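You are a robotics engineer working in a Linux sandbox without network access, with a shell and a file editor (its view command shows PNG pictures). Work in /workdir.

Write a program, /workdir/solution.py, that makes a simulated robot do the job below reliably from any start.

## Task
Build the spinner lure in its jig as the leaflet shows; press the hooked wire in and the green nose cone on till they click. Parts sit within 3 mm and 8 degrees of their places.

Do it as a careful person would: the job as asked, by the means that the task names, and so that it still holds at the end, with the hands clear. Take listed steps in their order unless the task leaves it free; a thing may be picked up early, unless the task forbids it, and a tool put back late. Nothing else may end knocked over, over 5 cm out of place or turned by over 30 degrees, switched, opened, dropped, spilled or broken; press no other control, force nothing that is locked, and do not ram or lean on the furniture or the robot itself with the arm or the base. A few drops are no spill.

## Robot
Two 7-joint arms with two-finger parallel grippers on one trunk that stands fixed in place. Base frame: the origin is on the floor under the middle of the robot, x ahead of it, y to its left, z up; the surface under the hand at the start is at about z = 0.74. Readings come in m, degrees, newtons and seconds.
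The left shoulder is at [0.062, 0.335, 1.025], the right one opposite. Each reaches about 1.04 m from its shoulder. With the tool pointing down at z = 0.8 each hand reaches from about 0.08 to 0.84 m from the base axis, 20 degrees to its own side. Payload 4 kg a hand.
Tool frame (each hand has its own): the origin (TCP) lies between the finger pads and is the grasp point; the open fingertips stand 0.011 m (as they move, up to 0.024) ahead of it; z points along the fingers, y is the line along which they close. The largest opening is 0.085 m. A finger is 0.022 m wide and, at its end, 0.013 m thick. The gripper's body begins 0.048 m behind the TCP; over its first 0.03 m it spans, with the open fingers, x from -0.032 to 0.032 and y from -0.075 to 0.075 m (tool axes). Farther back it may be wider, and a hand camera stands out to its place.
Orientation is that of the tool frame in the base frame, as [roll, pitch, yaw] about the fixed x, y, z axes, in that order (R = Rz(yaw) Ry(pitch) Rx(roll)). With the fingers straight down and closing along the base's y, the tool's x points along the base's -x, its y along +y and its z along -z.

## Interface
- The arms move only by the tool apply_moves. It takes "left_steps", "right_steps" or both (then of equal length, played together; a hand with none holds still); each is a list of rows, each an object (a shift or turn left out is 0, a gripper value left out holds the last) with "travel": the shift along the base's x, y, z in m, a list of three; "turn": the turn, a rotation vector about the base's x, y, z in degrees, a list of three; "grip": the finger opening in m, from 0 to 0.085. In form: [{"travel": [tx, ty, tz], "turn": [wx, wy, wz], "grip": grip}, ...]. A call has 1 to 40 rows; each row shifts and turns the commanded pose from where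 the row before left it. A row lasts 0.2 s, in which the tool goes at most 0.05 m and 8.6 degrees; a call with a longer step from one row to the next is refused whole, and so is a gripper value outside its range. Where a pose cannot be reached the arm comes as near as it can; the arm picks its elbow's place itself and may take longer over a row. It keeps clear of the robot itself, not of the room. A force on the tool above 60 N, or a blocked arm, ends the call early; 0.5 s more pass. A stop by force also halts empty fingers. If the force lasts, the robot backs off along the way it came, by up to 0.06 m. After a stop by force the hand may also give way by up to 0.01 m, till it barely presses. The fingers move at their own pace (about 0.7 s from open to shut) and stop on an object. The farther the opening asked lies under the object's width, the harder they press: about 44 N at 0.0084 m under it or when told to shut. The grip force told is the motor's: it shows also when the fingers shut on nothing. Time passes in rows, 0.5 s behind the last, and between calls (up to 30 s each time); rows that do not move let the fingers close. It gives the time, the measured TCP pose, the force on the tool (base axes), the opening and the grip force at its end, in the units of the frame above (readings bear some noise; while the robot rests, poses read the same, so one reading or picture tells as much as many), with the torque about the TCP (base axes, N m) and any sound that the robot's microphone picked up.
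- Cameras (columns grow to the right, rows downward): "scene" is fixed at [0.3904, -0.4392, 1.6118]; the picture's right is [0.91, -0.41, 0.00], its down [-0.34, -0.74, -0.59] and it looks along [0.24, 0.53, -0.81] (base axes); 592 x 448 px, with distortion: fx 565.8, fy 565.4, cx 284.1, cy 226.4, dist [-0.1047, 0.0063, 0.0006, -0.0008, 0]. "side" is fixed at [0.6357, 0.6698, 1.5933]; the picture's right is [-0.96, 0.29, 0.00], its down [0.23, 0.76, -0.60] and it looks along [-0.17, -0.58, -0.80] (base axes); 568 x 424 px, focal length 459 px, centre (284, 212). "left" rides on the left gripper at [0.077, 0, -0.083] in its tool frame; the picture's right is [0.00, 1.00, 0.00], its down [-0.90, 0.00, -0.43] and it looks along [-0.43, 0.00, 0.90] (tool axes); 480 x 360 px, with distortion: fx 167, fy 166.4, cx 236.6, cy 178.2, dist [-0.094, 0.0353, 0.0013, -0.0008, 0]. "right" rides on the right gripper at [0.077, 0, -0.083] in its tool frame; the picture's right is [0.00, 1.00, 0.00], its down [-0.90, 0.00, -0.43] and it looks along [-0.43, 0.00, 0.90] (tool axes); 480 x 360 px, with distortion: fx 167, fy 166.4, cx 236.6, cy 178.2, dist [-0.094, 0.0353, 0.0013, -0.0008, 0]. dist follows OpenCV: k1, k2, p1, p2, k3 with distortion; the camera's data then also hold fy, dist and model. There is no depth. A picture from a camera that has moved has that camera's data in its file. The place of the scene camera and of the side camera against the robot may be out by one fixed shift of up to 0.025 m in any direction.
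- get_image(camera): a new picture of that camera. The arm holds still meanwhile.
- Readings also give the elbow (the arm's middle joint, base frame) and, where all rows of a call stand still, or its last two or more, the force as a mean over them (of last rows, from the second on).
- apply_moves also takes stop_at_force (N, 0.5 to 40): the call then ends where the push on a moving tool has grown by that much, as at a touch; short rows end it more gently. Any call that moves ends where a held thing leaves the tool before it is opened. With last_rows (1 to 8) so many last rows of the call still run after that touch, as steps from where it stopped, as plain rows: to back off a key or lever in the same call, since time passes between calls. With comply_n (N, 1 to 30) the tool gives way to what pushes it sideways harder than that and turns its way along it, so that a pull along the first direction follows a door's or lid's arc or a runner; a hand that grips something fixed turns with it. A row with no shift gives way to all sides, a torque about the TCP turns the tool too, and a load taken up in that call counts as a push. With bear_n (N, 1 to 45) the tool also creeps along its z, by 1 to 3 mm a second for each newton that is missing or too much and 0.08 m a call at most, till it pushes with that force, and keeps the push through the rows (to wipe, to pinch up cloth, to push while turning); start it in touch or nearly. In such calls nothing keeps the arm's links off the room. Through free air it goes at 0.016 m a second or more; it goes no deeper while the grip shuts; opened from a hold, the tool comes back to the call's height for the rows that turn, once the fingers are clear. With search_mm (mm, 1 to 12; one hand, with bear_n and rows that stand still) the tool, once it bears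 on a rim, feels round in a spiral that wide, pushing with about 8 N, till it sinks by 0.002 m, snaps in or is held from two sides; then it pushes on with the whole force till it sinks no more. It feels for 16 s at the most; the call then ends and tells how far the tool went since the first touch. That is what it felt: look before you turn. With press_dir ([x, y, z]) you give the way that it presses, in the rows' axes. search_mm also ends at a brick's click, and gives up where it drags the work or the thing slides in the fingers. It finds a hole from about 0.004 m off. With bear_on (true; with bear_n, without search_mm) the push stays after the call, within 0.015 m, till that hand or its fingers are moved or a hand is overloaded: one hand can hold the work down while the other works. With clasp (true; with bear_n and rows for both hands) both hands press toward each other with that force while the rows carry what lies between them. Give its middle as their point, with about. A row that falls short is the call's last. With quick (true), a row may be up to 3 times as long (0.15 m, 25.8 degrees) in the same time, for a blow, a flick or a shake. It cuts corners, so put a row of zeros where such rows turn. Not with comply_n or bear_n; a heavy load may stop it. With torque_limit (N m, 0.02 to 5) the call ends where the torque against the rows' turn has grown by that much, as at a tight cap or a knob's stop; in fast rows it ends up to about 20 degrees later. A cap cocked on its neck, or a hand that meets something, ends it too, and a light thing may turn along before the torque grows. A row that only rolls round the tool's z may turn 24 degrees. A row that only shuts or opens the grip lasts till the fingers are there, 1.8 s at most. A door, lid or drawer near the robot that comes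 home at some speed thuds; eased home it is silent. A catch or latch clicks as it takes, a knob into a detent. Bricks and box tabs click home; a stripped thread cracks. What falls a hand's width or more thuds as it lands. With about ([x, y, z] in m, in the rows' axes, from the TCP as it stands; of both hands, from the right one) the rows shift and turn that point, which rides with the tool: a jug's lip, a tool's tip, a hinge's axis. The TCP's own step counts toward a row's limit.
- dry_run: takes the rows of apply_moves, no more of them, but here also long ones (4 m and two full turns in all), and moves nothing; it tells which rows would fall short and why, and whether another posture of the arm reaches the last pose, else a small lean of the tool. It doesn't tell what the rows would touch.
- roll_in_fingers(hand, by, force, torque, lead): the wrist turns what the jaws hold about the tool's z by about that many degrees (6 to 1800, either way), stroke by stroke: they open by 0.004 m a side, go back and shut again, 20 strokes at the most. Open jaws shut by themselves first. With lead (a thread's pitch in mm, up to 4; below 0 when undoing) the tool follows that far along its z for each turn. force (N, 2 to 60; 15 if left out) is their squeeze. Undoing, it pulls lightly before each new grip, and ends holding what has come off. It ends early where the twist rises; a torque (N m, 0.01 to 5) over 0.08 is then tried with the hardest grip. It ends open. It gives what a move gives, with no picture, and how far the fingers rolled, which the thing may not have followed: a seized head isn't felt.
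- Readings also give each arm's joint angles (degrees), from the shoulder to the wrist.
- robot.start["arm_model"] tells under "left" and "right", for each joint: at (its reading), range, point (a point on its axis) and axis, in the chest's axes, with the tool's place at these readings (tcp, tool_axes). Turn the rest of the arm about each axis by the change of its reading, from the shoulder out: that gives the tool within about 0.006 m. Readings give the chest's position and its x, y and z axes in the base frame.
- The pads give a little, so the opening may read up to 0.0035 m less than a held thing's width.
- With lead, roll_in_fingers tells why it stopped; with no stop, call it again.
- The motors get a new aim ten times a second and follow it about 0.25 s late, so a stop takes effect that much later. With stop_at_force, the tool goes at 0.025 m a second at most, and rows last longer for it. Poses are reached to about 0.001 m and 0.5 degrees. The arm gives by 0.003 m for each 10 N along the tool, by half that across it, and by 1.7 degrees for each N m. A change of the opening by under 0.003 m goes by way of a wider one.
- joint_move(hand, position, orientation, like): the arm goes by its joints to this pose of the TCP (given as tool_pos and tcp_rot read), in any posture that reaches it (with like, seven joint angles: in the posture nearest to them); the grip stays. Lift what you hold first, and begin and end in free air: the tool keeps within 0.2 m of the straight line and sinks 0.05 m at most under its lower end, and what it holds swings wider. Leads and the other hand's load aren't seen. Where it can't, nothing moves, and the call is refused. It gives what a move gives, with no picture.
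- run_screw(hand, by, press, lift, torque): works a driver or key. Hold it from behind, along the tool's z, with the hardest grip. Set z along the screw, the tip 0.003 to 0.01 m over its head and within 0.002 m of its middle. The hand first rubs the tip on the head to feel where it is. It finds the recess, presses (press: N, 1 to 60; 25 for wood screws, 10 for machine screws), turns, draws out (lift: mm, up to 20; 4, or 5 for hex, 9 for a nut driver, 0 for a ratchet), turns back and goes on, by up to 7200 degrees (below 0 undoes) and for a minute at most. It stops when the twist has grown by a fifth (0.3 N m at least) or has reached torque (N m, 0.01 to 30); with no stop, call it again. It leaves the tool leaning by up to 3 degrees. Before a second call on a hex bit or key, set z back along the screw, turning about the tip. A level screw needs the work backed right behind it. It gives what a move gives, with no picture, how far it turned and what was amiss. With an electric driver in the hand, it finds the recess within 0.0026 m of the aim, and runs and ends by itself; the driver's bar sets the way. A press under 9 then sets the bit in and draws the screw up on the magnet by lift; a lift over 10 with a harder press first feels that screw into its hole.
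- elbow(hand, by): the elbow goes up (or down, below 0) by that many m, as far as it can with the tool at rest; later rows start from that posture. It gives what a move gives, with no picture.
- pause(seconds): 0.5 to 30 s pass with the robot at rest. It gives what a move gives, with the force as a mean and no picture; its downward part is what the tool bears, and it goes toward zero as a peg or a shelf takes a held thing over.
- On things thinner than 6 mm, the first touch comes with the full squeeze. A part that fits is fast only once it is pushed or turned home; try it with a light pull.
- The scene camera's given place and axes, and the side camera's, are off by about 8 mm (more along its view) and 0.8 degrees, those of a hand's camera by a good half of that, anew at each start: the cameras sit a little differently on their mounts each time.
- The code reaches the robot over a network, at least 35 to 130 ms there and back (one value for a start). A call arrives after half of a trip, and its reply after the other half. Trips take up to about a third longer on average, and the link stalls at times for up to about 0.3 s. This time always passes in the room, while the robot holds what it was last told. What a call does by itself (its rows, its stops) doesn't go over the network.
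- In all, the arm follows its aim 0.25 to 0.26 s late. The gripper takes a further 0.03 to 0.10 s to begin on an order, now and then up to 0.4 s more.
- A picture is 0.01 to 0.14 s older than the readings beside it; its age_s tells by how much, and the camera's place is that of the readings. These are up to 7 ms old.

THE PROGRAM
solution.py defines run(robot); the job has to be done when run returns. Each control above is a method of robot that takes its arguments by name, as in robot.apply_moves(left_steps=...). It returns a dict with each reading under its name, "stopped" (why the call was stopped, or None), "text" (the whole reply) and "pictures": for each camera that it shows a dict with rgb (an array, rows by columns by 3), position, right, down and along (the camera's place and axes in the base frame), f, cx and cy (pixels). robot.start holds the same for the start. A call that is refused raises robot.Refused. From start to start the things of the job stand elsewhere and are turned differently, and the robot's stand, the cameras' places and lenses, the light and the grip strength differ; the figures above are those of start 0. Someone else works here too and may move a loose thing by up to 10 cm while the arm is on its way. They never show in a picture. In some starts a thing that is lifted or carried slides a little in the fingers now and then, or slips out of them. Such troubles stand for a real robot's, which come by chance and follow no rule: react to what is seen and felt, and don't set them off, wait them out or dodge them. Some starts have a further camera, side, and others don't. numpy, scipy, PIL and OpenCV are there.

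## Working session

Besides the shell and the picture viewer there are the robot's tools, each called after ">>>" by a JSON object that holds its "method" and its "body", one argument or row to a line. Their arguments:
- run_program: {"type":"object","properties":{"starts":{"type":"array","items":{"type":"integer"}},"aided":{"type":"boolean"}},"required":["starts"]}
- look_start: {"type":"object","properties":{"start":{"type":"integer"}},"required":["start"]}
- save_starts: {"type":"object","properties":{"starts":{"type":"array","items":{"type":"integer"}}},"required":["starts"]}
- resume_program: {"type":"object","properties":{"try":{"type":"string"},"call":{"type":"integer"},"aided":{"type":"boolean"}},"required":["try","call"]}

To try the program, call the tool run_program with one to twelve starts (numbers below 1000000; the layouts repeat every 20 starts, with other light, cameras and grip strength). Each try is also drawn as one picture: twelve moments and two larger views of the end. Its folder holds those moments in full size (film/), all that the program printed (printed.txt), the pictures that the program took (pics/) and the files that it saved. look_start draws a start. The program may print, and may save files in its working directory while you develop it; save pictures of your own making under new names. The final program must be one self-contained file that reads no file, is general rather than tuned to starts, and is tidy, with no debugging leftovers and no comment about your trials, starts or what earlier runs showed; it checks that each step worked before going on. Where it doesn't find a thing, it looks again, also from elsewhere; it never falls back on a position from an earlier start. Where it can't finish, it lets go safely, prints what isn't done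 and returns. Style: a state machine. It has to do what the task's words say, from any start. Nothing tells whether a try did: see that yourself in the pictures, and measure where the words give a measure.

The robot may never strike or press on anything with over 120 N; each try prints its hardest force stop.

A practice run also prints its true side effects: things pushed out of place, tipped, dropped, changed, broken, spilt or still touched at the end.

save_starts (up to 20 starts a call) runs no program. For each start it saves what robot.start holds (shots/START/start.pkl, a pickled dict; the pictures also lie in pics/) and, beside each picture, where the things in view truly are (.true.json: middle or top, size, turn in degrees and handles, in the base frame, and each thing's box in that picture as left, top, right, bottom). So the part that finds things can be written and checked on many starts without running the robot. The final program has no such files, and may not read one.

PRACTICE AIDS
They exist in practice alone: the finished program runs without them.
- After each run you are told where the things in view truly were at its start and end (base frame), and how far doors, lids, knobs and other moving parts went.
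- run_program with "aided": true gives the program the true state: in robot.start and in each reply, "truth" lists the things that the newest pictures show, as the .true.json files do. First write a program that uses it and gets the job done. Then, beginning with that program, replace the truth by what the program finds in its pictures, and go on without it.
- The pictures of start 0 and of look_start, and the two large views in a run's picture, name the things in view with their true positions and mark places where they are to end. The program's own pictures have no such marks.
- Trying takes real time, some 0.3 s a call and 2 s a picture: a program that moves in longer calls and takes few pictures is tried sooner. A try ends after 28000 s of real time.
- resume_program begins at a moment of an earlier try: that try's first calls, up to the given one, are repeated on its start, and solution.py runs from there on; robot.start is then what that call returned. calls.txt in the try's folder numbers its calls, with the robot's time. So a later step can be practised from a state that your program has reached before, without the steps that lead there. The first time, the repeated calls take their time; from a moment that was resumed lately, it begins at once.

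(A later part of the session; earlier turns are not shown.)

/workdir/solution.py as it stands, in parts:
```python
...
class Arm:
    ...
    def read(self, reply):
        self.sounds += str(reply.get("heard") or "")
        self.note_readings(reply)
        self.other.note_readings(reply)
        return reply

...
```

```bash
cd /workdir/runs; for d in 053_start*; do echo == $d; sed -n '/^locate/,$p' $d/log.txt | grep -v "^  pull\|^  freed\|^  gap" | cut -c1-150; done
```

```text
== 053_start11
locate:red bead c25 p12 t48 cpu12
  at [-0.2  0.2 -0.5] tilt 0/4 set_aside
set_aside:red bead c30 p14 t67 cpu13
  grasp l cost 0.0 open 34/18 head -60 tilt 0 [-5.7  0.  18.2]
      [353.1 173.4 775.2] [ 0.4  0.8 -3.3] 17.7 37.9 other 21.3 [0.42, 0.145, 0.761] -90.0 0 [0.351, 0.178, 0.757] 5
      [353.2 173.5 775.3] [ 1.4  0.3 -6.7] 17.7 38.3 other 21.5 [0.42, 0.145, 0.761] -90.0 0 [0.351, 0.178, 0.757] 5
      [353.2 173.6 775.4] [ 1.2  2.  -7.7] 17.7 37.6 other 20.7 [0.42, 0.145, 0.761] -90.0 0 [0.351, 0.178, 0.757] 5
      [353.4 174.1 775.6] [  1.6   2.  -10. ] 17.7 37.4 other 21.5 [0.42, 0.146, 0.761] -90.0 0 [0.351, 0.178, 0.757] 6
      [353.5 174.1 775.7] [ -0.8   3.  -10.1] 17.7 37.9 other 20.7 [0.42, 0.146, 0.761] -90.0 0 [0.351, 0.178, 0.757] 6
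      [353.5 174.  776.8] [ -1.1   2.2 -10.5] 17.7 37.9 other 21.9 [0.42, 0.146, 0.762] -90.0 0 [0.351, 0.178, 0.758] 6
      [353.5 174.1 778.7] [  1.2   1.  -10.9] 17.7 37.7 other 21.5 [0.42, 0.146, 0.763] -90.0 1 [0.351, 0.178, 0.76] 8
      [353.6 174.4 779.6] [  1.1   1.  -10.4] 17.7 37.5 other 22.4 [0.42, 0.146, 0.763] -90.0 1 [0.351, 0.179, 0.761] 10
      [353.6 174.4 780.7] [  2.1   3.1 -11.8] 17.7 37.5 other 23.4 [0.42, 0.146, 0.763] -90.0 1 [0.351, 0.179, 0.762] 14
  !! the red bead sticks where it lies
recover:red bead c57 p15 t126 cpu20
    r stop  short 13.1 F [0.4 0.  0.4] load None 
locate:red bead c64 p15 t144 cpu20
  at [-0.3 -0.3  0.5] tilt 0/0 set_aside
set_aside:red bead c70 p17 t158 cpu21
  grasp l cost 0.0 open 34/18 head -90 tilt 0 [-5.7  0.  18.2]
      [351.  166.7 776.1] [-1.2 -0.5  0.2] 17.6 37.8 other 21.5 [0.42, 0.146, 0.761] -90.0 0 [0.351, 0.174, 0.757] 0
      [350.9 167.1 777.5] [0.4 0.1 0.8] 17.6 37.4 other 21.5 [0.42, 0.146, 0.761] -90.0 0 [0.351, 0.174, 0.758] 0
      [350.9 167.1 777.5] [-0.6 -0.9  1. ] 17.6 37.5 other 22.0 [0.42, 0.146, 0.761] -90.0 0 [0.351, 0.174, 0.758] 0
      [350.5 166.9 778.6] [-0.6  0.1  0.3] 17.6 37.8 other 21.2 [0.42, 0.146, 0.761] -90.0 0 [0.351, 0.174, 0.759] 0
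      [350.8 166.4 780.2] [ 0.5 -0.3 -0.1] 17.6 37.4 other 21.7 [0.42, 0.146, 0.761] -90.0 0 [0.351, 0.173, 0.761] 0
      [351.2 167.1 781.3] [-0.5 -0.4 -0.6] 17.6 37.5 other 20.9 [0.42, 0.146, 0.761] -90.0 0 [0.351, 0.174, 0.762] 0
    r stop  short 13.0 F [ 1.  -0.2  0.6] load None 
  laid [-0.2 -0.   2.1] tilt 0/0 lean 0
locate:red bead c101 p18 t220 cpu28
  at [-0.2 -0.4  0.5] tilt 0/0 pick
pick:red bead c110 p20 t230 cpu28
  grasp l cost 0.0 open 34/18 head -121 tilt 38 [-7.1 -0.  19.7]
      [422.9 166.1 781.7] [-0.2 -0.1 -0.2] 17.9 37.4 other 0.6 [0.42, 0.146, 0.761] -90.0 0 [0.42, 0.161, 0.763] 0
      [423.1 165.9 787.8] [-0.4  0.3  0.3] 17.9 37.9 other 0.0 [0.42, 0.146, 0.761] -90.0 0 [0.42, 0.16, 0.769] 0
END t248 calls 120 pics 21 {'get_image': (21, 34), 'joint_move': (40, 162), 'apply_moves': (59, 234)}
== 053_start111
locate:red bead c25 p12 t46 cpu12
  at [-0.2  0.2 -0.5] tilt 0/4 set_aside
set_aside:red bead c30 p14 t65 cpu13
  grasp l cost 0.0 open 34/18 head -60 tilt 0 [-5.7  0.  18.2]
      [353.5 173.6 773.8] [1.3 1.1 0. ] 17.6 39.7 other 22.4 [0.42, 0.145, 0.761] -90.0 0 [0.351, 0.178, 0.757] 5
      [353.5 173.6 773.9] [ 0.6  0.  -3.5] 17.6 39.5 other 21.5 [0.42, 0.145, 0.761] -90.0 0 [0.351, 0.178, 0.757] 5
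      [353.5 173.8 774.1] [ 0.7  0.9 -1.8] 17.6 39.5 other 23.0 [0.42, 0.145, 0.761] -90.0 0 [0.351, 0.178, 0.757] 5
      [353.5 173.7 775.3] [ 0.2  2.7 -7.9] 17.6 39.5 other 22.6 [0.42, 0.145, 0.762] -90.0 0 [0.351, 0.178, 0.758] 5
      [353.5 173.8 776.1] [  1.3   1.4 -11.8] 17.6 40.3 other 23.2 [0.42, 0.145, 0.762] -90.0 0 [0.351, 0.178, 0.759] 7
      [353.8 173.7 777.1] [ -0.2   2.9 -11.5] 17.6 39.9 other 24.1 [0.42, 0.145, 0.763] -90.0 1 [0.351, 0.178, 0.76] 7
      [353.7 173.8 778.4] [  1.2   1.9 -10.5] 17.6 39.9 other 22.6 [0.42, 0.145, 0.763] -90.0 1 [0.351, 0.178, 0.761] 9
      [353.7 173.8 778.4] [  0.7   1.8 -11. ] 17.6 39.7 other 22.9 [0.42, 0.145, 0.763] -90.0 1 [0.351, 0.178, 0.761] 10
      [353.8 174.2 780.1] [  1.7   2.9 -11.5] 17.6 40.1 other 22.4 [0.42, 0.145, 0.763] -90.0 1 [0.351, 0.179, 0.762] 12
  !! the red bead sticks where it lies
recover:red bead c57 p15 t125 cpu20
    r stop  short 12.5 F [-0.7  0.3  0.1] load None 
locate:red bead c64 p15 t142 cpu20
  at [-0.1 -0.3  0.5] tilt 0/0 set_aside
set_aside:red bead c69 p17 t153 cpu21
  grasp l cost 0.0 open 34/18 head -90 tilt 0 [-5.7  0.  18.2]
      [349.6 168.  776.1] [ 0.4 -0.2 -1. ] 17.0 39.6 other 22.2 [0.42, 0.145, 0.761] -90.0 0 [0.35, 0.175, 0.758] 0
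      [349.2 167.8 777.2] [ 0.3 -0.5  1.6] 17.0 39.6 other 22.5 [0.42, 0.145, 0.761] -90.0 0 [0.349, 0.174, 0.759] 0
      [349.8 168.3 778.4] [ 0.4  0.2 -0.1] 17.0 39.6 other 22.1 [0.42, 0.145, 0.761] -90.0 0 [0.35, 0.175, 0.76] 0
      [349.5 168.2 779.6] [ 1.  -0.7  0.3] 17.0 39.9 other 21.6 [0.42, 0.145, 0.761] -90.0 0 [0.349, 0.175, 0.761] 0
      [349.1 168.1 780.6] [-0.2 -0.2 -0.2] 17.0 39.9 other 22.1 [0.42, 0.145, 0.761] -90.0 0 [0.349, 0.174, 0.762] 0
    r stop  short 15.4 F [-0.6  0.6  0.2] load None 
  laid [-0.3 -0.1  1.7] tilt 0/0 lean 0
locate:red bead c100 p18 t212 cpu27
  at [-0.3  0.1  0.5] tilt 0/0 pick
pick:red bead c105 p20 t218 cpu28
  grasp l cost 0.0 open 34/18 head -110 tilt 38 [-7.1 -0.  19.7]
      [421.4 165.4 782.3] [ 0.5 -0.6  0.1] 17.4 39.1 other 0.8 [0.42, 0.145, 0.761] -90.0 0 [0.419, 0.16, 0.763] 1
      [421.3 165.3 788.4] [-0.5 -0.3  0. ] 17.4 40.1 other 0.3 [0.42, 0.145, 0.761] -90.0 0 [0.419, 0.16, 0.769] 1
END t239 calls 119 pics 21 {'get_image': (21, 32), 'joint_move': (35, 151), 'apply_moves': (63, 241)}
== 053_start131
locate:red bead c25 p12 t44 cpu11
  at [ 0.4  0.2 -0.5] tilt 0/4 set_aside
set_aside:red bead c30 p14 t62 cpu12
  grasp l cost 0.0 open 34/18 head -60 tilt 0 [-5.7  0.  18.2]
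      [354.2 172.6 775.7] [ 1.1  1.5 -1. ] 17.2 22.0 other 21.8 [0.424, 0.144, 0.761] -88.0 0 [0.353, 0.174, 0.757] 9
      [353.9 173.7 776.5] [ 0.2  0.9 -2. ] 17.2 22.0 other 20.9 [0.424, 0.144, 0.761] -88.0 0 [0.353, 0.175, 0.757] 11
      [354.2 173.2 777.4] [ 1.1 -0.4 -0.4] 17.2 21.5 other 21.2 [0.424, 0.144, 0.761] -88.0 0 [0.353, 0.175, 0.758] 13
      [354.  173.2 778.2] [ 1.4  0.2 -1. ] 17.2 21.6 other 21.2 [0.423, 0.144, 0.761] -87.0 0 [0.353, 0.175, 0.758] 17
      [354.2 172.9 779.3] [0.9 0.  0.1] 17.2 21.6 other 21.5 [0.423, 0.144, 0.761] -87.0 0 [0.353, 0.175, 0.758] 21
      [354.3 172.8 780.2] [ 2.3  1.2 -2.3] 17.2 21.5 other 21.3 [0.423, 0.144, 0.761] -87.0 0 [0.353, 0.176, 0.759] 25
    r stop  short 14.5 F [ 0.2  0.9 -0.8] load None 
    l stop  short 6.9 F [-0.8  0.2  1.4] load [419.9 160.2 763.9] 
    l stop  short 6.9 F [-0.5  0.6  0.9] load [420.  160.1 763.9] 
  laid [-4.  -1.9  5.9] tilt 0/59 lean 0
locate:red bead c64 p15 t131 cpu19
  at [ 0.  -0.2  0.1] tilt 59/59 pick
pick:red bead c73 p18 t145 cpu20
  grasp l cost 1.0 open 34/18 head 115 tilt 9 [-6.7  0.  19.3]
      [419.7 170.  781.8] [-0.5  0.4  0.6] 16.9 21.9 other 0.1 [0.423, 0.146, 0.761] -87.0 0 [0.424, 0.161, 0.764] 59
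      [419.7 170.  787.4] [0.5 1.2 0.4] 16.9 21.3 other -0.1 [0.423, 0.146, 0.761] -87.0 0 [0.424, 0.161, 0.77] 59
END t163 calls 83 pics 19 {'get_image': (19, 29), 'joint_move': (29, 116), 'apply_moves': (35, 135)}
== 053_start151
locate:red bead c25 p12 t45 cpu11
  at [-0.1  0.2 -0.5] tilt 0/4 set_aside
set_aside:red bead c30 p14 t64 cpu12
  grasp l cost 0.0 open 34/18 head -60 tilt 0 [-5.7  0.  18.2]
      [353.  173.7 774.7] [ 1.5  0.4 -0.3] 17.5 29.8 other 21.8 [0.42, 0.145, 0.761] -90.0 0 [0.351, 0.178, 0.757] 4
      [353.1 174.  775. ] [ 0.2  1.8 -2.7] 17.5 29.8 other 22.4 [0.42, 0.145, 0.761] -90.0 0 [0.351, 0.178, 0.757] 6
      [352.9 174.4 775.2] [ 1.3  2.  -3.2] 17.5 30.0 other 21.3 [0.42, 0.145, 0.761] -90.0 0 [0.351, 0.178, 0.757] 7
      [353.1 174.7 776. ] [ 1.3  3.  -4.4] 17.5 29.9 other 21.5 [0.42, 0.145, 0.761] -90.0 0 [0.351, 0.178, 0.758] 10
      [352.8 174.8 777.4] [ 1.1  4.4 -9.9] 17.5 29.8 other 21.6 [0.42, 0.145, 0.761] -90.0 0 [0.351, 0.179, 0.758] 14
      [352.8 174.8 777.8] [  1.2   3.  -10. ] 17.5 29.5 other 20.9 [0.42, 0.145, 0.761] -90.0 0 [0.351, 0.179, 0.759] 15
      [352.9 175.  779. ] [ 2.   4.1 -9.5] 17.5 29.7 other 21.9 [0.42, 0.145, 0.762] -90.0 0 [0.351, 0.179, 0.759] 18
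      [352.8 175.1 780. ] [ 1.5  2.8 -9.5] 17.5 29.7 other 21.4 [0.42, 0.145, 0.762] -90.0 0 [0.351, 0.179, 0.76] 20
  !! the red bead sticks where it lies
recover:red bead c56 p15 t121 cpu20
    r stop  short 13.9 F [-0.2 -0.4  0.3] load None 
locate:red bead c65 p15 t140 cpu20
  at [-0.4  0.5  0.5] tilt 0/0 set_aside
set_aside:red bead c71 p17 t154 cpu21
  grasp l cost 0.0 open 34/18 head -90 tilt 0 [-5.7  0.  18.2]
      [346.3 170.3 774.1] [ 0.   1.3 -0.4] 17.0 29.9 other 22.3 [0.423, 0.148, 0.761] -90.0 0 [0.346, 0.176, 0.757] 0
      [345.9 170.1 775.3] [ 0.5  0.5 -0.1] 17.0 30.0 other 21.7 [0.423, 0.148, 0.761] -90.0 0 [0.346, 0.176, 0.758] 0
      [346.2 170.5 777. ] [ 0.4 -0.4  1.3] 17.0 29.7 other 21.0 [0.423, 0.148, 0.761] -90.0 0 [0.346, 0.176, 0.759] 0
      [346.1 170.7 777.9] [-0.1  0.7  0.4] 17.0 29.6 other 22.6 [0.423, 0.148, 0.761] -90.0 0 [0.346, 0.176, 0.76] 0
      [345.6 170.2 779.3] [-0.2 -0.2 -0.1] 17.0 29.4 other 23.2 [0.423, 0.148, 0.761] -90.0 0 [0.346, 0.176, 0.761] 0
    r stop  short 14.4 F [0.  0.4 0.2] load None 
  laid [-0.4  0.8  1.2] tilt 0/0 lean 0
locate:red bead c102 p18 t214 cpu27
  at [-0.9  0.3  0.5] tilt 0/0 pick
pick:red bead c110 p20 t222 cpu28
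  grasp l cost 0.0 open 34/18 head -110 tilt 38 [-7.1  0.  19.7]
      [421.1 165.6 782.9] [ 0.3 -0.2 -0.9] 17.1 29.3 other -0.5 [0.423, 0.148, 0.761] -90.0 0 [0.419, 0.16, 0.762] 0
      [420.9 165.7 788.3] [-1.1 -0.8  0.1] 17.1 29.4 other 0.7 [0.423, 0.148, 0.761] -90.0 0 [0.419, 0.16, 0.768] 0
END t242 calls 124 pics 21 {'get_image': (21, 31), 'joint_move': (41, 161), 'apply_moves': (62, 227)}
== 053_start191
locate:red bead c28 p12 t56 cpu11
  at [ 0.1  0.3 -0.5] tilt 0/4 set_aside
set_aside:red bead c33 p14 t75 cpu12
  grasp l cost 0.0 open 34/18 head -60 tilt 0 [-5.7  0.  18.2]
      [353.3 173.2 775.5] [ 0.7  0.1 -0.4] 17.8 28.5 other 21.0 [0.42, 0.145, 0.761] -90.0 0 [0.351, 0.178, 0.757] 7
      [353.4 174.  775.7] [ 1.  -0.4 -1.6] 17.8 28.7 other 20.3 [0.42, 0.146, 0.761] -90.0 0 [0.351, 0.179, 0.757] 9
      [353.4 174.4 776.3] [ 1.   2.2 -2. ] 17.8 29.0 other 21.4 [0.42, 0.146, 0.761] -90.0 0 [0.351, 0.179, 0.758] 12
      [353.4 174.3 777.3] [ 1.4  2.7 -5.1] 17.8 28.9 other 21.2 [0.42, 0.146, 0.761] -90.0 0 [0.351, 0.179, 0.758] 15
      [353.8 174.  778.5] [ 1.9  3.7 -4.5] 17.8 28.3 other 21.6 [0.42, 0.146, 0.761] -90.0 0 [0.351, 0.18, 0.759] 19
      [354.  174.1 780.4] [ 1.8  1.1 -6.1] 17.8 28.8 other 20.4 [0.42, 0.146, 0.761] -90.0 0 [0.35, 0.18, 0.759] 25
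  !! the red bead sticks where it lies
recover:red bead c57 p15 t127 cpu19
    r stop  short 13.6 F [ 0.  -0.5 -0.1] load None 
locate:red bead c66 p15 t145 cpu19
  at [-0.7 -0.2  0.5] tilt 0/0 set_aside
set_aside:red bead c71 p17 t157 cpu20
  grasp l cost 0.0 open 34/18 head -90 tilt 0 [-5.7  0.  18.2]
      [353.  165.4 775.5] [-0.3 -0.2 -0.1] 17.5 28.8 other 22.4 [0.42, 0.146, 0.761] -90.0 0 [0.353, 0.171, 0.757] 0
      [353.4 164.7 776.1] [ 0.  -0.6 -0.1] 17.5 29.2 other 20.6 [0.42, 0.146, 0.761] -90.0 0 [0.353, 0.171, 0.758] 0
      [352.8 164.5 777.8] [ 0.6  0.  -0.3] 17.5 28.8 other 22.1 [0.42, 0.146, 0.761] -90.0 0 [0.353, 0.171, 0.759] 0
      [352.7 164.3 779.1] [0.  0.8 0.8] 17.5 28.9 other 21.7 [0.42, 0.146, 0.761] -90.0 0 [0.353, 0.17, 0.761] 0
      [352.7 164.3 779.1] [1.4 0.  0.6] 17.5 28.8 other 21.9 [0.42, 0.146, 0.761] -90.0 0 [0.353, 0.17, 0.761] 0
      [353.2 164.1 780.5] [-0.1 -0.6  0.4] 17.5 28.7 other 21.0 [0.42, 0.146, 0.761] -90.0 0 [0.353, 0.17, 0.762] 0
  laid [-0.3  0.1  1.3] tilt 0/0 lean 0
locate:red bead c102 p18 t215 cpu26
  at [-0.5  0.2  0.5] tilt 0/0 pick
pick:red bead c108 p20 t222 cpu26
  grasp l cost 0.0 open 34/18 head -110 tilt 38 [-7.1 -0.  19.7]
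      [422.5 166.5 783.4] [0.2 0.5 0.3] 17.6 28.6 other 0.4 [0.42, 0.146, 0.761] -90.0 0 [0.42, 0.16, 0.763] 0
      [421.9 165.5 789. ] [ 0.3  0.4 -0.8] 17.6 28.8 other -0.9 [0.42, 0.146, 0.761] -90.0 0 [0.42, 0.159, 0.768] 0
END t242 calls 122 pics 21 {'get_image': (21, 31), 'joint_move': (41, 155), 'apply_moves': (60, 219)}
== 053_start231
locate:red bead c26 p12 t46 cpu12
  at [ 0.   0.1 -0.5] tilt 0/4 set_aside
set_aside:red bead c31 p14 t65 cpu13
  grasp l cost 0.0 open 34/18 head -60 tilt 0 [-5.7  0.  18.2]
      [354.  172.8 775.2] [ 1.9  1.9 -3.5] 17.5 37.9 other 21.6 [0.42, 0.145, 0.761] -90.0 0 [0.351, 0.178, 0.757] 4
      [354.  172.7 775.3] [ 0.3  0.3 -5.1] 17.5 38.0 other 21.1 [0.42, 0.145, 0.761] -90.0 0 [0.351, 0.178, 0.757] 5
      [354.  173.2 775.4] [ 3.4 -0.1 -6. ] 17.5 37.5 other 21.1 [0.42, 0.146, 0.761] -90.0 0 [0.351, 0.178, 0.757] 5
      [354.2 173.5 775.7] [ 2.6  0.7 -9.3] 17.5 37.5 other 20.8 [0.42, 0.146, 0.761] -90.0 0 [0.351, 0.179, 0.757] 5
      [354.3 173.7 776.4] [ 2.6 -0.2 -9.8] 17.5 38.1 other 21.6 [0.42, 0.146, 0.762] -90.0 0 [0.351, 0.179, 0.758] 5
      [354.2 173.7 778.1] [ 3.   1.5 -9.9] 17.5 37.9 other 22.0 [0.42, 0.146, 0.763] -90.0 1 [0.351, 0.179, 0.759] 5
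      [354.3 173.7 778.6] [  3.7   1.3 -11.2] 17.5 38.0 other 22.5 [0.42, 0.146, 0.763] -90.0 1 [0.351, 0.179, 0.76] 5
      [354.4 173.7 779.6] [  3.7   1.  -10.9] 17.5 37.8 other 22.5 [0.42, 0.146, 0.763] -90.0 1 [0.351, 0.179, 0.761] 6
      [354.4 173.7 780.5] [  3.1   0.9 -11.2] 17.5 37.8 other 23.6 [0.421, 0.146, 0.764] -90.0 1 [0.352, 0.179, 0.762] 7
  !! the red bead sticks where it lies
recover:red bead c58 p15 t122 cpu20
    r stop  short 12.6 F [-0.8  0.5 -0.4] load None 
locate:red bead c65 p15 t139 cpu20
  at [-0.1  0.5  0.5] tilt 0/0 set_aside
set_aside:red bead c71 p17 t152 cpu21
  grasp l cost 0.0 open 34/18 head -90 tilt 0 [-5.7  0.  18.2]
      [352.2 169.2 775.4] [-0.7  0.7  0.3] 17.6 37.8 other 21.3 [0.42, 0.146, 0.761] -90.0 0 [0.352, 0.175, 0.757] 2
      [352.1 169.1 776.6] [0.4 0.4 0.2] 17.6 37.7 other 22.0 [0.42, 0.146, 0.761] -90.0 0 [0.352, 0.174, 0.759] 2
      [352.5 169.5 777.9] [ 0.5 -0.1 -0.4] 17.6 38.0 other 21.4 [0.42, 0.146, 0.761] -90.0 0 [0.353, 0.175, 0.76] 2
      [352.4 169.3 778.9] [0.2 0.6 0.3] 17.6 38.1 other 21.5 [0.42, 0.146, 0.761] -90.0 0 [0.352, 0.175, 0.761] 2
      [352.  169.3 780.1] [-0.6 -0.1 -0.2] 17.6 38.1 other 21.8 [0.42, 0.146, 0.761] -90.0 0 [0.352, 0.174, 0.762] 2
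    r stop  short 14.1 F [-0.2  0.1 -0.3] load None 
  laid [0.1 0.3 1.2] tilt 0/0 lean 0
locate:red bead c102 p18 t210 cpu27
  at [0.3 0.2 0.5] tilt 0/0 pick
pick:red bead c108 p20 t217 cpu28
  grasp l cost 0.0 open 34/18 head -110 tilt 38 [-7.1 -0.  19.7]
      [447.6 191.6 782.4] [ 0.2 -1.   0. ] 17.4 38.0 other 0.1 [0.42, 0.146, 0.761] -90.0 0 [0.445, 0.185, 0.763] 0
      [447.5 191.7 788.6] [-0.5  0.1  0.4] 17.4 37.9 other -0.2 [0.42, 0.146, 0.761] -90.0 0 [0.445, 0.185, 0.769] 0
END t237 calls 122 pics 21 {'get_image': (21, 31), 'joint_move': (38, 153), 'apply_moves': (63, 220)}
== 053_start31
locate:red bead c25 p12 t47 cpu11
  at [ 0.1  0.1 -0.5] tilt 0/4 set_aside
set_aside:red bead c30 p14 t64 cpu12
  grasp l cost 0.0 open 34/18 head -60 tilt 0 [-5.7  0.  18.2]
      [353.9 173.1 775.4] [ 0.6  1.1 -3.1] 17.8 37.7 other 22.1 [0.42, 0.145, 0.761] -90.0 0 [0.351, 0.178, 0.757] 5
      [353.9 173.1 775.5] [ 1.5  1.2 -8.3] 17.8 37.6 other 22.5 [0.42, 0.145, 0.761] -90.0 0 [0.351, 0.178, 0.757] 5
      [354.1 173.5 775.9] [ 2.1  1.9 -9.4] 17.8 37.8 other 22.5 [0.42, 0.145, 0.761] -90.0 0 [0.351, 0.178, 0.757] 7
      [354.  173.7 776.4] [  1.3   1.5 -10.2] 17.8 38.1 other 21.9 [0.42, 0.145, 0.761] -90.0 0 [0.351, 0.178, 0.758] 9
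      [353.8 173.9 776.8] [  0.5   0.7 -10. ] 17.8 37.7 other 22.2 [0.42, 0.145, 0.761] -90.0 0 [0.351, 0.179, 0.758] 11
      [353.9 174.  778.2] [  0.4   1.6 -10.6] 17.8 37.4 other 22.8 [0.42, 0.145, 0.762] -90.0 0 [0.351, 0.179, 0.759] 14
      [353.7 174.1 779.2] [  1.1   3.7 -11. ] 17.8 38.1 other 22.8 [0.42, 0.145, 0.762] -90.0 0 [0.351, 0.179, 0.76] 15
      [354.1 174.  780.1] [  1.6   3.7 -10.6] 17.8 37.7 other 23.0 [0.42, 0.145, 0.762] -90.0 0 [0.351, 0.179, 0.761] 17
      [354.  174.2 781.3] [  0.6   3.2 -10.8] 17.8 37.8 other 22.5 [0.42, 0.145, 0.763] -90.0 1 [0.351, 0.179, 0.762] 18
  !! the red bead sticks where it lies
recover:red bead c54 p15 t119 cpu19
    r stop  short 13.4 F [0.1 0.6 0.5] load None 
locate:red bead c63 p15 t138 cpu19
  at [-0.4 -0.2  0.5] tilt 0/0 set_aside
set_aside:red bead c69 p17 t151 cpu20
  grasp l cost 0.0 open 34/18 head -90 tilt 0 [-5.7  0.  18.2]
      [352.1 169.3 775.3] [-0.3  0.2 -0.5] 17.4 37.9 other 21.3 [0.42, 0.145, 0.761] -90.0 0 [0.352, 0.175, 0.758] 0
      [351.8 169.2 776.4] [-0.5 -0.5  0.9] 17.4 37.3 other 22.2 [0.42, 0.145, 0.761] -90.0 0 [0.352, 0.175, 0.759] 0
      [351.7 169.1 777.6] [ 0.2 -0.1 -0.6] 17.4 37.9 other 21.4 [0.42, 0.145, 0.761] -90.0 0 [0.352, 0.175, 0.76] 0
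      [351.8 169.1 777.6] [-0.2 -0.8 -0.3] 17.4 37.9 other 21.7 [0.42, 0.145, 0.761] -90.0 0 [0.352, 0.175, 0.76] 0
      [352.1 168.6 779.3] [-0.3  0.   0.2] 17.4 38.3 other 21.8 [0.42, 0.145, 0.761] -90.0 0 [0.352, 0.174, 0.762] 0
    r stop  short 13.4 F [-0.1  0.2 -0.3] load None 
  laid [-0.  -0.   2.2] tilt 0/0 lean 0
locate:red bead c100 p18 t210 cpu26
  at [-0.2 -0.2  0.5] tilt 0/0 pick
pick:red bead c108 p20 t218 cpu27
  grasp l cost 0.0 open 34/18 head -102 tilt 38 [-7.1 -0.  19.7]
      [445.7 190.7 782.5] [0.1 0.2 0. ] 17.7 38.2 other 0.2 [0.42, 0.145, 0.761] -90.0 0 [0.444, 0.184, 0.762] 0
      [445.6 190.7 788.4] [ 0.3 -1.   0.2] 17.7 37.6 other 0.9 [0.42, 0.145, 0.761] -90.0 0 [0.444, 0.184, 0.768] 0
END t239 calls 122 pics 21 {'get_image': (21, 32), 'joint_move': (41, 151), 'apply_moves': (60, 219)}
== 053_start51
locate:red bead c25 p12 t45 cpu12
  at [ 0.1  0.2 -0.5] tilt 0/4 set_aside
set_aside:red bead c30 p14 t66 cpu13
  grasp l cost 0.0 open 34/18 head -60 tilt 0 [-5.7  0.  18.2]
      [353.6 172.8 775.4] [ 0.7  0.8 -1.6] 17.6 27.5 other 21.4 [0.42, 0.145, 0.761] -90.0 0 [0.351, 0.178, 0.757] 4
      [353.9 173.2 775.5] [-1.   1.4 -5. ] 17.6 28.0 other 20.9 [0.42, 0.145, 0.761] -90.0 0 [0.351, 0.178, 0.757] 4
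      [354.  173.7 776. ] [ 1.1  2.  -7.7] 17.6 27.5 other 21.6 [0.42, 0.146, 0.761] -90.0 0 [0.351, 0.179, 0.757] 6
      [354.1 173.9 776.7] [ 0.7  1.4 -8.1] 17.6 27.6 other 21.4 [0.42, 0.146, 0.761] -90.0 0 [0.351, 0.179, 0.758] 11
      [354.2 173.9 777.1] [-0.6  3.  -9.6] 17.6 27.4 other 21.0 [0.42, 0.146, 0.761] -90.0 0 [0.351, 0.179, 0.758] 12
      [353.8 174.3 778.5] [  0.1   2.2 -10.5] 17.6 28.0 other 20.5 [0.42, 0.146, 0.761] -90.0 0 [0.351, 0.179, 0.759] 15
      [353.9 174.5 779.3] [  0.8   3.  -10.3] 17.6 28.1 other 21.7 [0.42, 0.146, 0.762] -90.0 0 [0.351, 0.179, 0.759] 18
      [353.9 174.4 780.4] [  0.4   1.7 -10.3] 17.6 27.9 other 21.6 [0.42, 0.146, 0.762] -90.0 0 [0.351, 0.179, 0.76] 20
      [353.9 174.3 780.4] [  0.3   2.1 -10.3] 17.6 27.1 other 21.9 [0.42, 0.146, 0.762] -90.0 0 [0.351, 0.179, 0.76] 20
      [354.1 174.6 781.5] [  1.    3.5 -10.2] 17.6 27.8 other 21.2 [0.42, 0.146, 0.762] -90.0 0 [0.351, 0.18, 0.761] 23
  !! the red bead sticks where it lies
recover:red bead c56 p15 t124 cpu20
    r stop  short 13.9 F [-0.1  0.1  0. ] load None 
locate:red bead c65 p15 t142 cpu20
  at [-0.4 -0.4  0.5] tilt 0/0 set_aside
set_aside:red bead c71 p17 t156 cpu21
  grasp l cost 0.0 open 34/18 head -90 tilt 0 [-5.7  0.  18.2]
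      [350.5 168.7 775.2] [ 1.3  1.4 -0.2] 16.9 27.7 other 22.1 [0.42, 0.146, 0.761] -90.0 0 [0.351, 0.175, 0.758] 0
      [349.9 168.7 776.4] [-0.8 -0.1 -0.3] 16.9 28.1 other 20.8 [0.42, 0.146, 0.761] -90.0 0 [0.35, 0.174, 0.759] 0
      [350.5 168.8 777.6] [0.5 0.2 0.6] 16.9 27.8 other 21.6 [0.42, 0.146, 0.761] -90.0 0 [0.351, 0.175, 0.76] 0
      [350.3 168.7 778.7] [0.3 0.3 0. ] 16.9 27.9 other 21.2 [0.42, 0.146, 0.761] -90.0 0 [0.35, 0.174, 0.761] 0
      [349.7 168.5 780. ] [ 0.4  0.3 -0.2] 16.9 27.5 other 20.8 [0.42, 0.146, 0.761] -90.0 0 [0.35, 0.174, 0.762] 0
    r stop  short 13.7 F [ 0.5 -0.5 -0.2] load None 
  laid [0.1 0.7 1.5] tilt 0/0 lean 0
locate:red bead c104 p18 t217 cpu28
  at [-0.7  0.5  0.5] tilt 0/0 pick
pick:red bead c109 p20 t224 cpu28
  grasp l cost 0.0 open 34/18 head -110 tilt 38 [-7.1 -0.  19.7]
      [446.2 191.5 782.8] [ 0.  -0.2  0.2] 17.2 27.9 other 0.4 [0.42, 0.146, 0.761] -90.0 0 [0.444, 0.186, 0.763] 0
      [446.4 191.5 788.3] [-0.6  0.5 -0.2] 17.2 27.3 other -0.3 [0.42, 0.146, 0.761] -90.0 0 [0.444, 0.185, 0.769] 0
END t242 calls 121 pics 21 {'get_image': (21, 33), 'joint_move': (40, 156), 'apply_moves': (60, 233)}
== 053_start71
locate:red bead c25 p12 t44 cpu11
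  at [-0.3  0.6 -0.5] tilt 0/4 set_aside
set_aside:red bead c30 p14 t62 cpu12
  grasp l cost 0.0 open 34/18 head -60 tilt 0 [-5.7  0.  18.2]
      [352.6 174.6 774.2] [ 0.1  0.8 -0.8] 17.6 30.6 other 21.6 [0.42, 0.145, 0.761] -90.0 0 [0.351, 0.178, 0.757] 4
      [352.7 174.9 774.3] [ 0.6  1.2 -3.1] 17.6 31.4 other 20.9 [0.42, 0.145, 0.761] -90.0 0 [0.351, 0.178, 0.757] 5
      [352.8 175.3 775.2] [ 0.5  2.5 -4.4] 17.6 31.0 other 21.4 [0.42, 0.146, 0.761] -90.0 0 [0.351, 0.179, 0.757] 8
      [352.8 175.3 775.5] [ 0.7  2.8 -6. ] 17.6 30.8 other 20.3 [0.42, 0.146, 0.761] -90.0 0 [0.351, 0.179, 0.758] 8
      [352.7 175.3 776.7] [  1.9   3.6 -10.4] 17.6 30.7 other 21.1 [0.42, 0.146, 0.762] -90.0 0 [0.351, 0.179, 0.758] 11
      [352.6 175.3 776.7] [ 1.4  3.9 -9.2] 17.6 30.6 other 19.9 [0.42, 0.146, 0.761] -90.0 0 [0.351, 0.179, 0.758] 12
      [352.7 175.4 778. ] [  1.5   4.1 -10.9] 17.6 31.2 other 22.3 [0.42, 0.145, 0.762] -90.0 0 [0.351, 0.179, 0.759] 13
      [352.6 175.5 778.9] [  1.7   4.3 -11.1] 17.6 30.7 other 21.1 [0.42, 0.145, 0.762] -90.0 0 [0.351, 0.179, 0.76] 15
      [352.6 175.6 780. ] [  1.4   4.5 -10.4] 17.6 30.7 other 21.6 [0.42, 0.145, 0.762] -90.0 0 [0.351, 0.179, 0.761] 17
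  !! the red bead sticks where it lies
recover:red bead c56 p15 t119 cpu19
    r stop  short 13.6 F [0.5 0.  0.1] load None 
locate:red bead c65 p15 t138 cpu19
  at [-0.4 -0.5  0.5] tilt 0/0 set_aside
set_aside:red bead c71 p17 t152 cpu20
  grasp l cost 0.0 open 34/18 head -90 tilt 0 [-5.7  0.  18.2]
      [350.3 167.2 776.4] [ 0.   0.3 -0.1] 17.3 30.5 other 20.9 [0.42, 0.145, 0.761] -90.0 0 [0.35, 0.173, 0.758] 0
      [350.1 167.3 777.7] [-0.3 -0.9 -0.2] 17.3 30.9 other 21.3 [0.42, 0.145, 0.761] -90.0 0 [0.35, 0.173, 0.759] 0
      [349.7 167.2 778.8] [ 0.2  0.1 -0.1] 17.3 31.0 other 21.2 [0.42, 0.145, 0.761] -90.0 0 [0.35, 0.173, 0.76] 0
      [349.7 167.2 778.8] [ 0.2 -1.1 -0.5] 17.3 31.1 other 20.6 [0.42, 0.145, 0.761] -90.0 0 [0.35, 0.173, 0.76] 0
      [350.1 167.5 780.2] [0.7 0.1 0.7] 17.3 30.9 other 21.3 [0.42, 0.145, 0.761] -90.0 0 [0.35, 0.174, 0.762] 0
    r stop  short 13.7 F [-0.2  0.4 -1. ] load None 
  laid [-0.2 -1.1 -0.8] tilt 0/72 lean 0
locate:red bead c101 p18 t211 cpu26
  at [-0.3 -0.2 -1.1] tilt 76/72 pick
pick:red bead c110 p21 t224 cpu27
  grasp l cost 8.2 open 34/18 head 15 tilt 14 [-10.1  -0.   22.7]
      [434.4 165.  781.7] [0.  0.1 0.2] 17.3 31.1 other 0.5 [0.42, 0.145, 0.761] -90.0 0 [0.419, 0.161, 0.764] 73
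      [433.8 164.7 787.1] [-0.1  0.   0.7] 17.3 31.3 other -0.2 [0.42, 0.145, 0.761] -90.0 0 [0.419, 0.161, 0.769] 73
END t240 calls 123 pics 22 {'get_image': (22, 32), 'joint_move': (38, 151), 'apply_moves': (63, 228)}
== 053_start91
locate:red bead c25 p12 t46 cpu12
  at [-0.4  0.2 -0.5] tilt 0/4 set_aside
set_aside:red bead c30 p14 t64 cpu12
  grasp l cost 0.0 open 34/18 head -60 tilt 0 [-5.7  0.  18.2]
      [352.4 174.1 775.4] [ 0.6  1.  -1.5] 17.8 24.6 other 21.4 [0.419, 0.145, 0.761] -90.0 0 [0.351, 0.178, 0.757] 7
      [352.5 174.  775.5] [-0.6  3.1 -3.5] 17.8 25.0 other 21.4 [0.419, 0.145, 0.761] -90.0 0 [0.351, 0.178, 0.757] 7
      [352.7 174.  776.2] [-1.4  3.  -5. ] 17.8 24.7 other 21.7 [0.42, 0.145, 0.761] -90.0 0 [0.351, 0.178, 0.757] 9
      [352.6 174.4 777.9] [ 0.9  2.2 -6.3] 17.8 25.3 other 21.0 [0.42, 0.145, 0.761] -90.0 0 [0.351, 0.179, 0.758] 16
      [352.8 174.1 778.9] [ 2.4  2.2 -2.8] 17.8 24.5 other 19.8 [0.42, 0.145, 0.761] -90.0 0 [0.35, 0.179, 0.759] 18
      [353.1 173.9 779.4] [-0.8  2.  -6.4] 17.8 25.0 other 21.7 [0.42, 0.145, 0.761] -90.0 0 [0.35, 0.179, 0.759] 20
      [353.3 173.8 780.9] [ 1.   2.  -7.4] 17.8 24.9 other 20.3 [0.42, 0.145, 0.761] -90.0 0 [0.35, 0.18, 0.76] 26
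  !! the red bead sticks where it lies
recover:red bead c54 p15 t116 cpu20
    r stop  short 12.7 F [ 0.7  0.5 -0.3] load None 
locate:red bead c61 p15 t133 cpu20
  at [-6.4 13.2  0.5] tilt 0/0 search
search:red bead c67 p17 t146 cpu21
  places(3) red  [0.2 0.1 1.5] tilt 0/0
locate:red bead c74 p20 t163 cpu21
  at [-0.3 -0.   0.5] tilt 0/0 set_aside
set_aside:red bead c82 p22 t176 cpu22
  grasp l cost 0.0 open 34/18 head -30 tilt 0 [-5.7  0.  18.2]
      [361.1 161.2 775.9] [ 0.  -0.2  0. ] 18.0 24.6 other 21.4 [0.42, 0.145, 0.761] -90.0 0 [0.356, 0.164, 0.758] 0
      [361.2 161.2 775.9] [ 0.   1.4 -0.1] 18.0 24.7 other 21.6 [0.42, 0.145, 0.761] -90.0 0 [0.356, 0.164, 0.758] 0
      [361.1 161.7 777.3] [ 0.1 -0.1  0.5] 18.0 24.8 other 20.7 [0.42, 0.145, 0.761] -90.0 0 [0.357, 0.164, 0.759] 0
      [361.6 160.8 777.9] [-0.6  0.2 -0.6] 18.0 25.2 other 21.1 [0.42, 0.145, 0.761] -90.0 0 [0.357, 0.164, 0.76] 0
      [361.  160.6 779.3] [ 0.7  0.7 -0.7] 18.0 24.8 other 21.8 [0.42, 0.145, 0.761] -90.0 0 [0.357, 0.163, 0.761] 0
      [361.6 161.  780.6] [-1.  -0.4  0.8] 18.0 24.6 other 21.8 [0.42, 0.145, 0.761] -90.0 0 [0.357, 0.164, 0.762] 0
    r stop  short 13.6 F [0.1 0.4 0.3] load None 
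  laid [-0.7  0.   1.4] tilt 0/0 lean 0
locate:red bead c114 p23 t242 cpu29
  at [-0.5  0.4  0.5] tilt 0/0 pick
pick:red bead c120 p25 t250 cpu30
  grasp l cost 0.0 open 34/18 head -110 tilt 38 [-7.1  0.  19.7]
      [422.7 167.3 780.9] [ 0.3  0.2 -0.1] 17.7 24.6 other 0.3 [0.42, 0.145, 0.761] -90.0 0 [0.42, 0.16, 0.762] 0
      [422.7 166.9 787.8] [ 0.5 -0.1  0.1] 17.7 24.5 other -0.9 [0.42, 0.145, 0.761] -90.0 0 [0.42, 0.16, 0.769] 0
END t274 calls 130 pics 26 {'get_image': (26, 40), 'joint_move': (46, 198), 'apply_moves': (58, 228)}
```

```bash
cd /workdir/dev; ls; cat build.sh; sh build.sh; wc -l ../solution.py; awk 'length>120' [a-w]_*.py; grep -n -i -E "truth|pickle|open\(" ../solution.py; python3 -c "import ast;ast.parse(open('/workdir/solution.py').read())"
```

```text
a_base.py
b_motion.py
build.sh
c_view.py
d_fixed.py
e1.py
e2.py
e3.py
e4.py
e5.py
e6.py
e7.py
e8.py
e9.py
e_wire.py
f_parts.py
g_propeller.py
judge.py
k_grasp.py
l_things.py
m_job.py
mont.py
odd.sh
off.py
pj.py.txt
sub.py
t1.py.txt
t_cal.py.txt
t_prop.txt
t_round.txt
t_time.txt
t_w.txt
t_w2.txt
t_w3.txt
xdev.py
xinj.py
xinj2.py
xinj3.py
xjob.py
xlib.py
xperch.py
xpull.py
xpull2.py
xpull3.py
xshort.py
xstop.py
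xtest.py
cd /workdir/dev; cat [a-w]_*.py "$@" > ../solution.py; python3 -m py_compile ../solution.py
2702 ../solution.py
```

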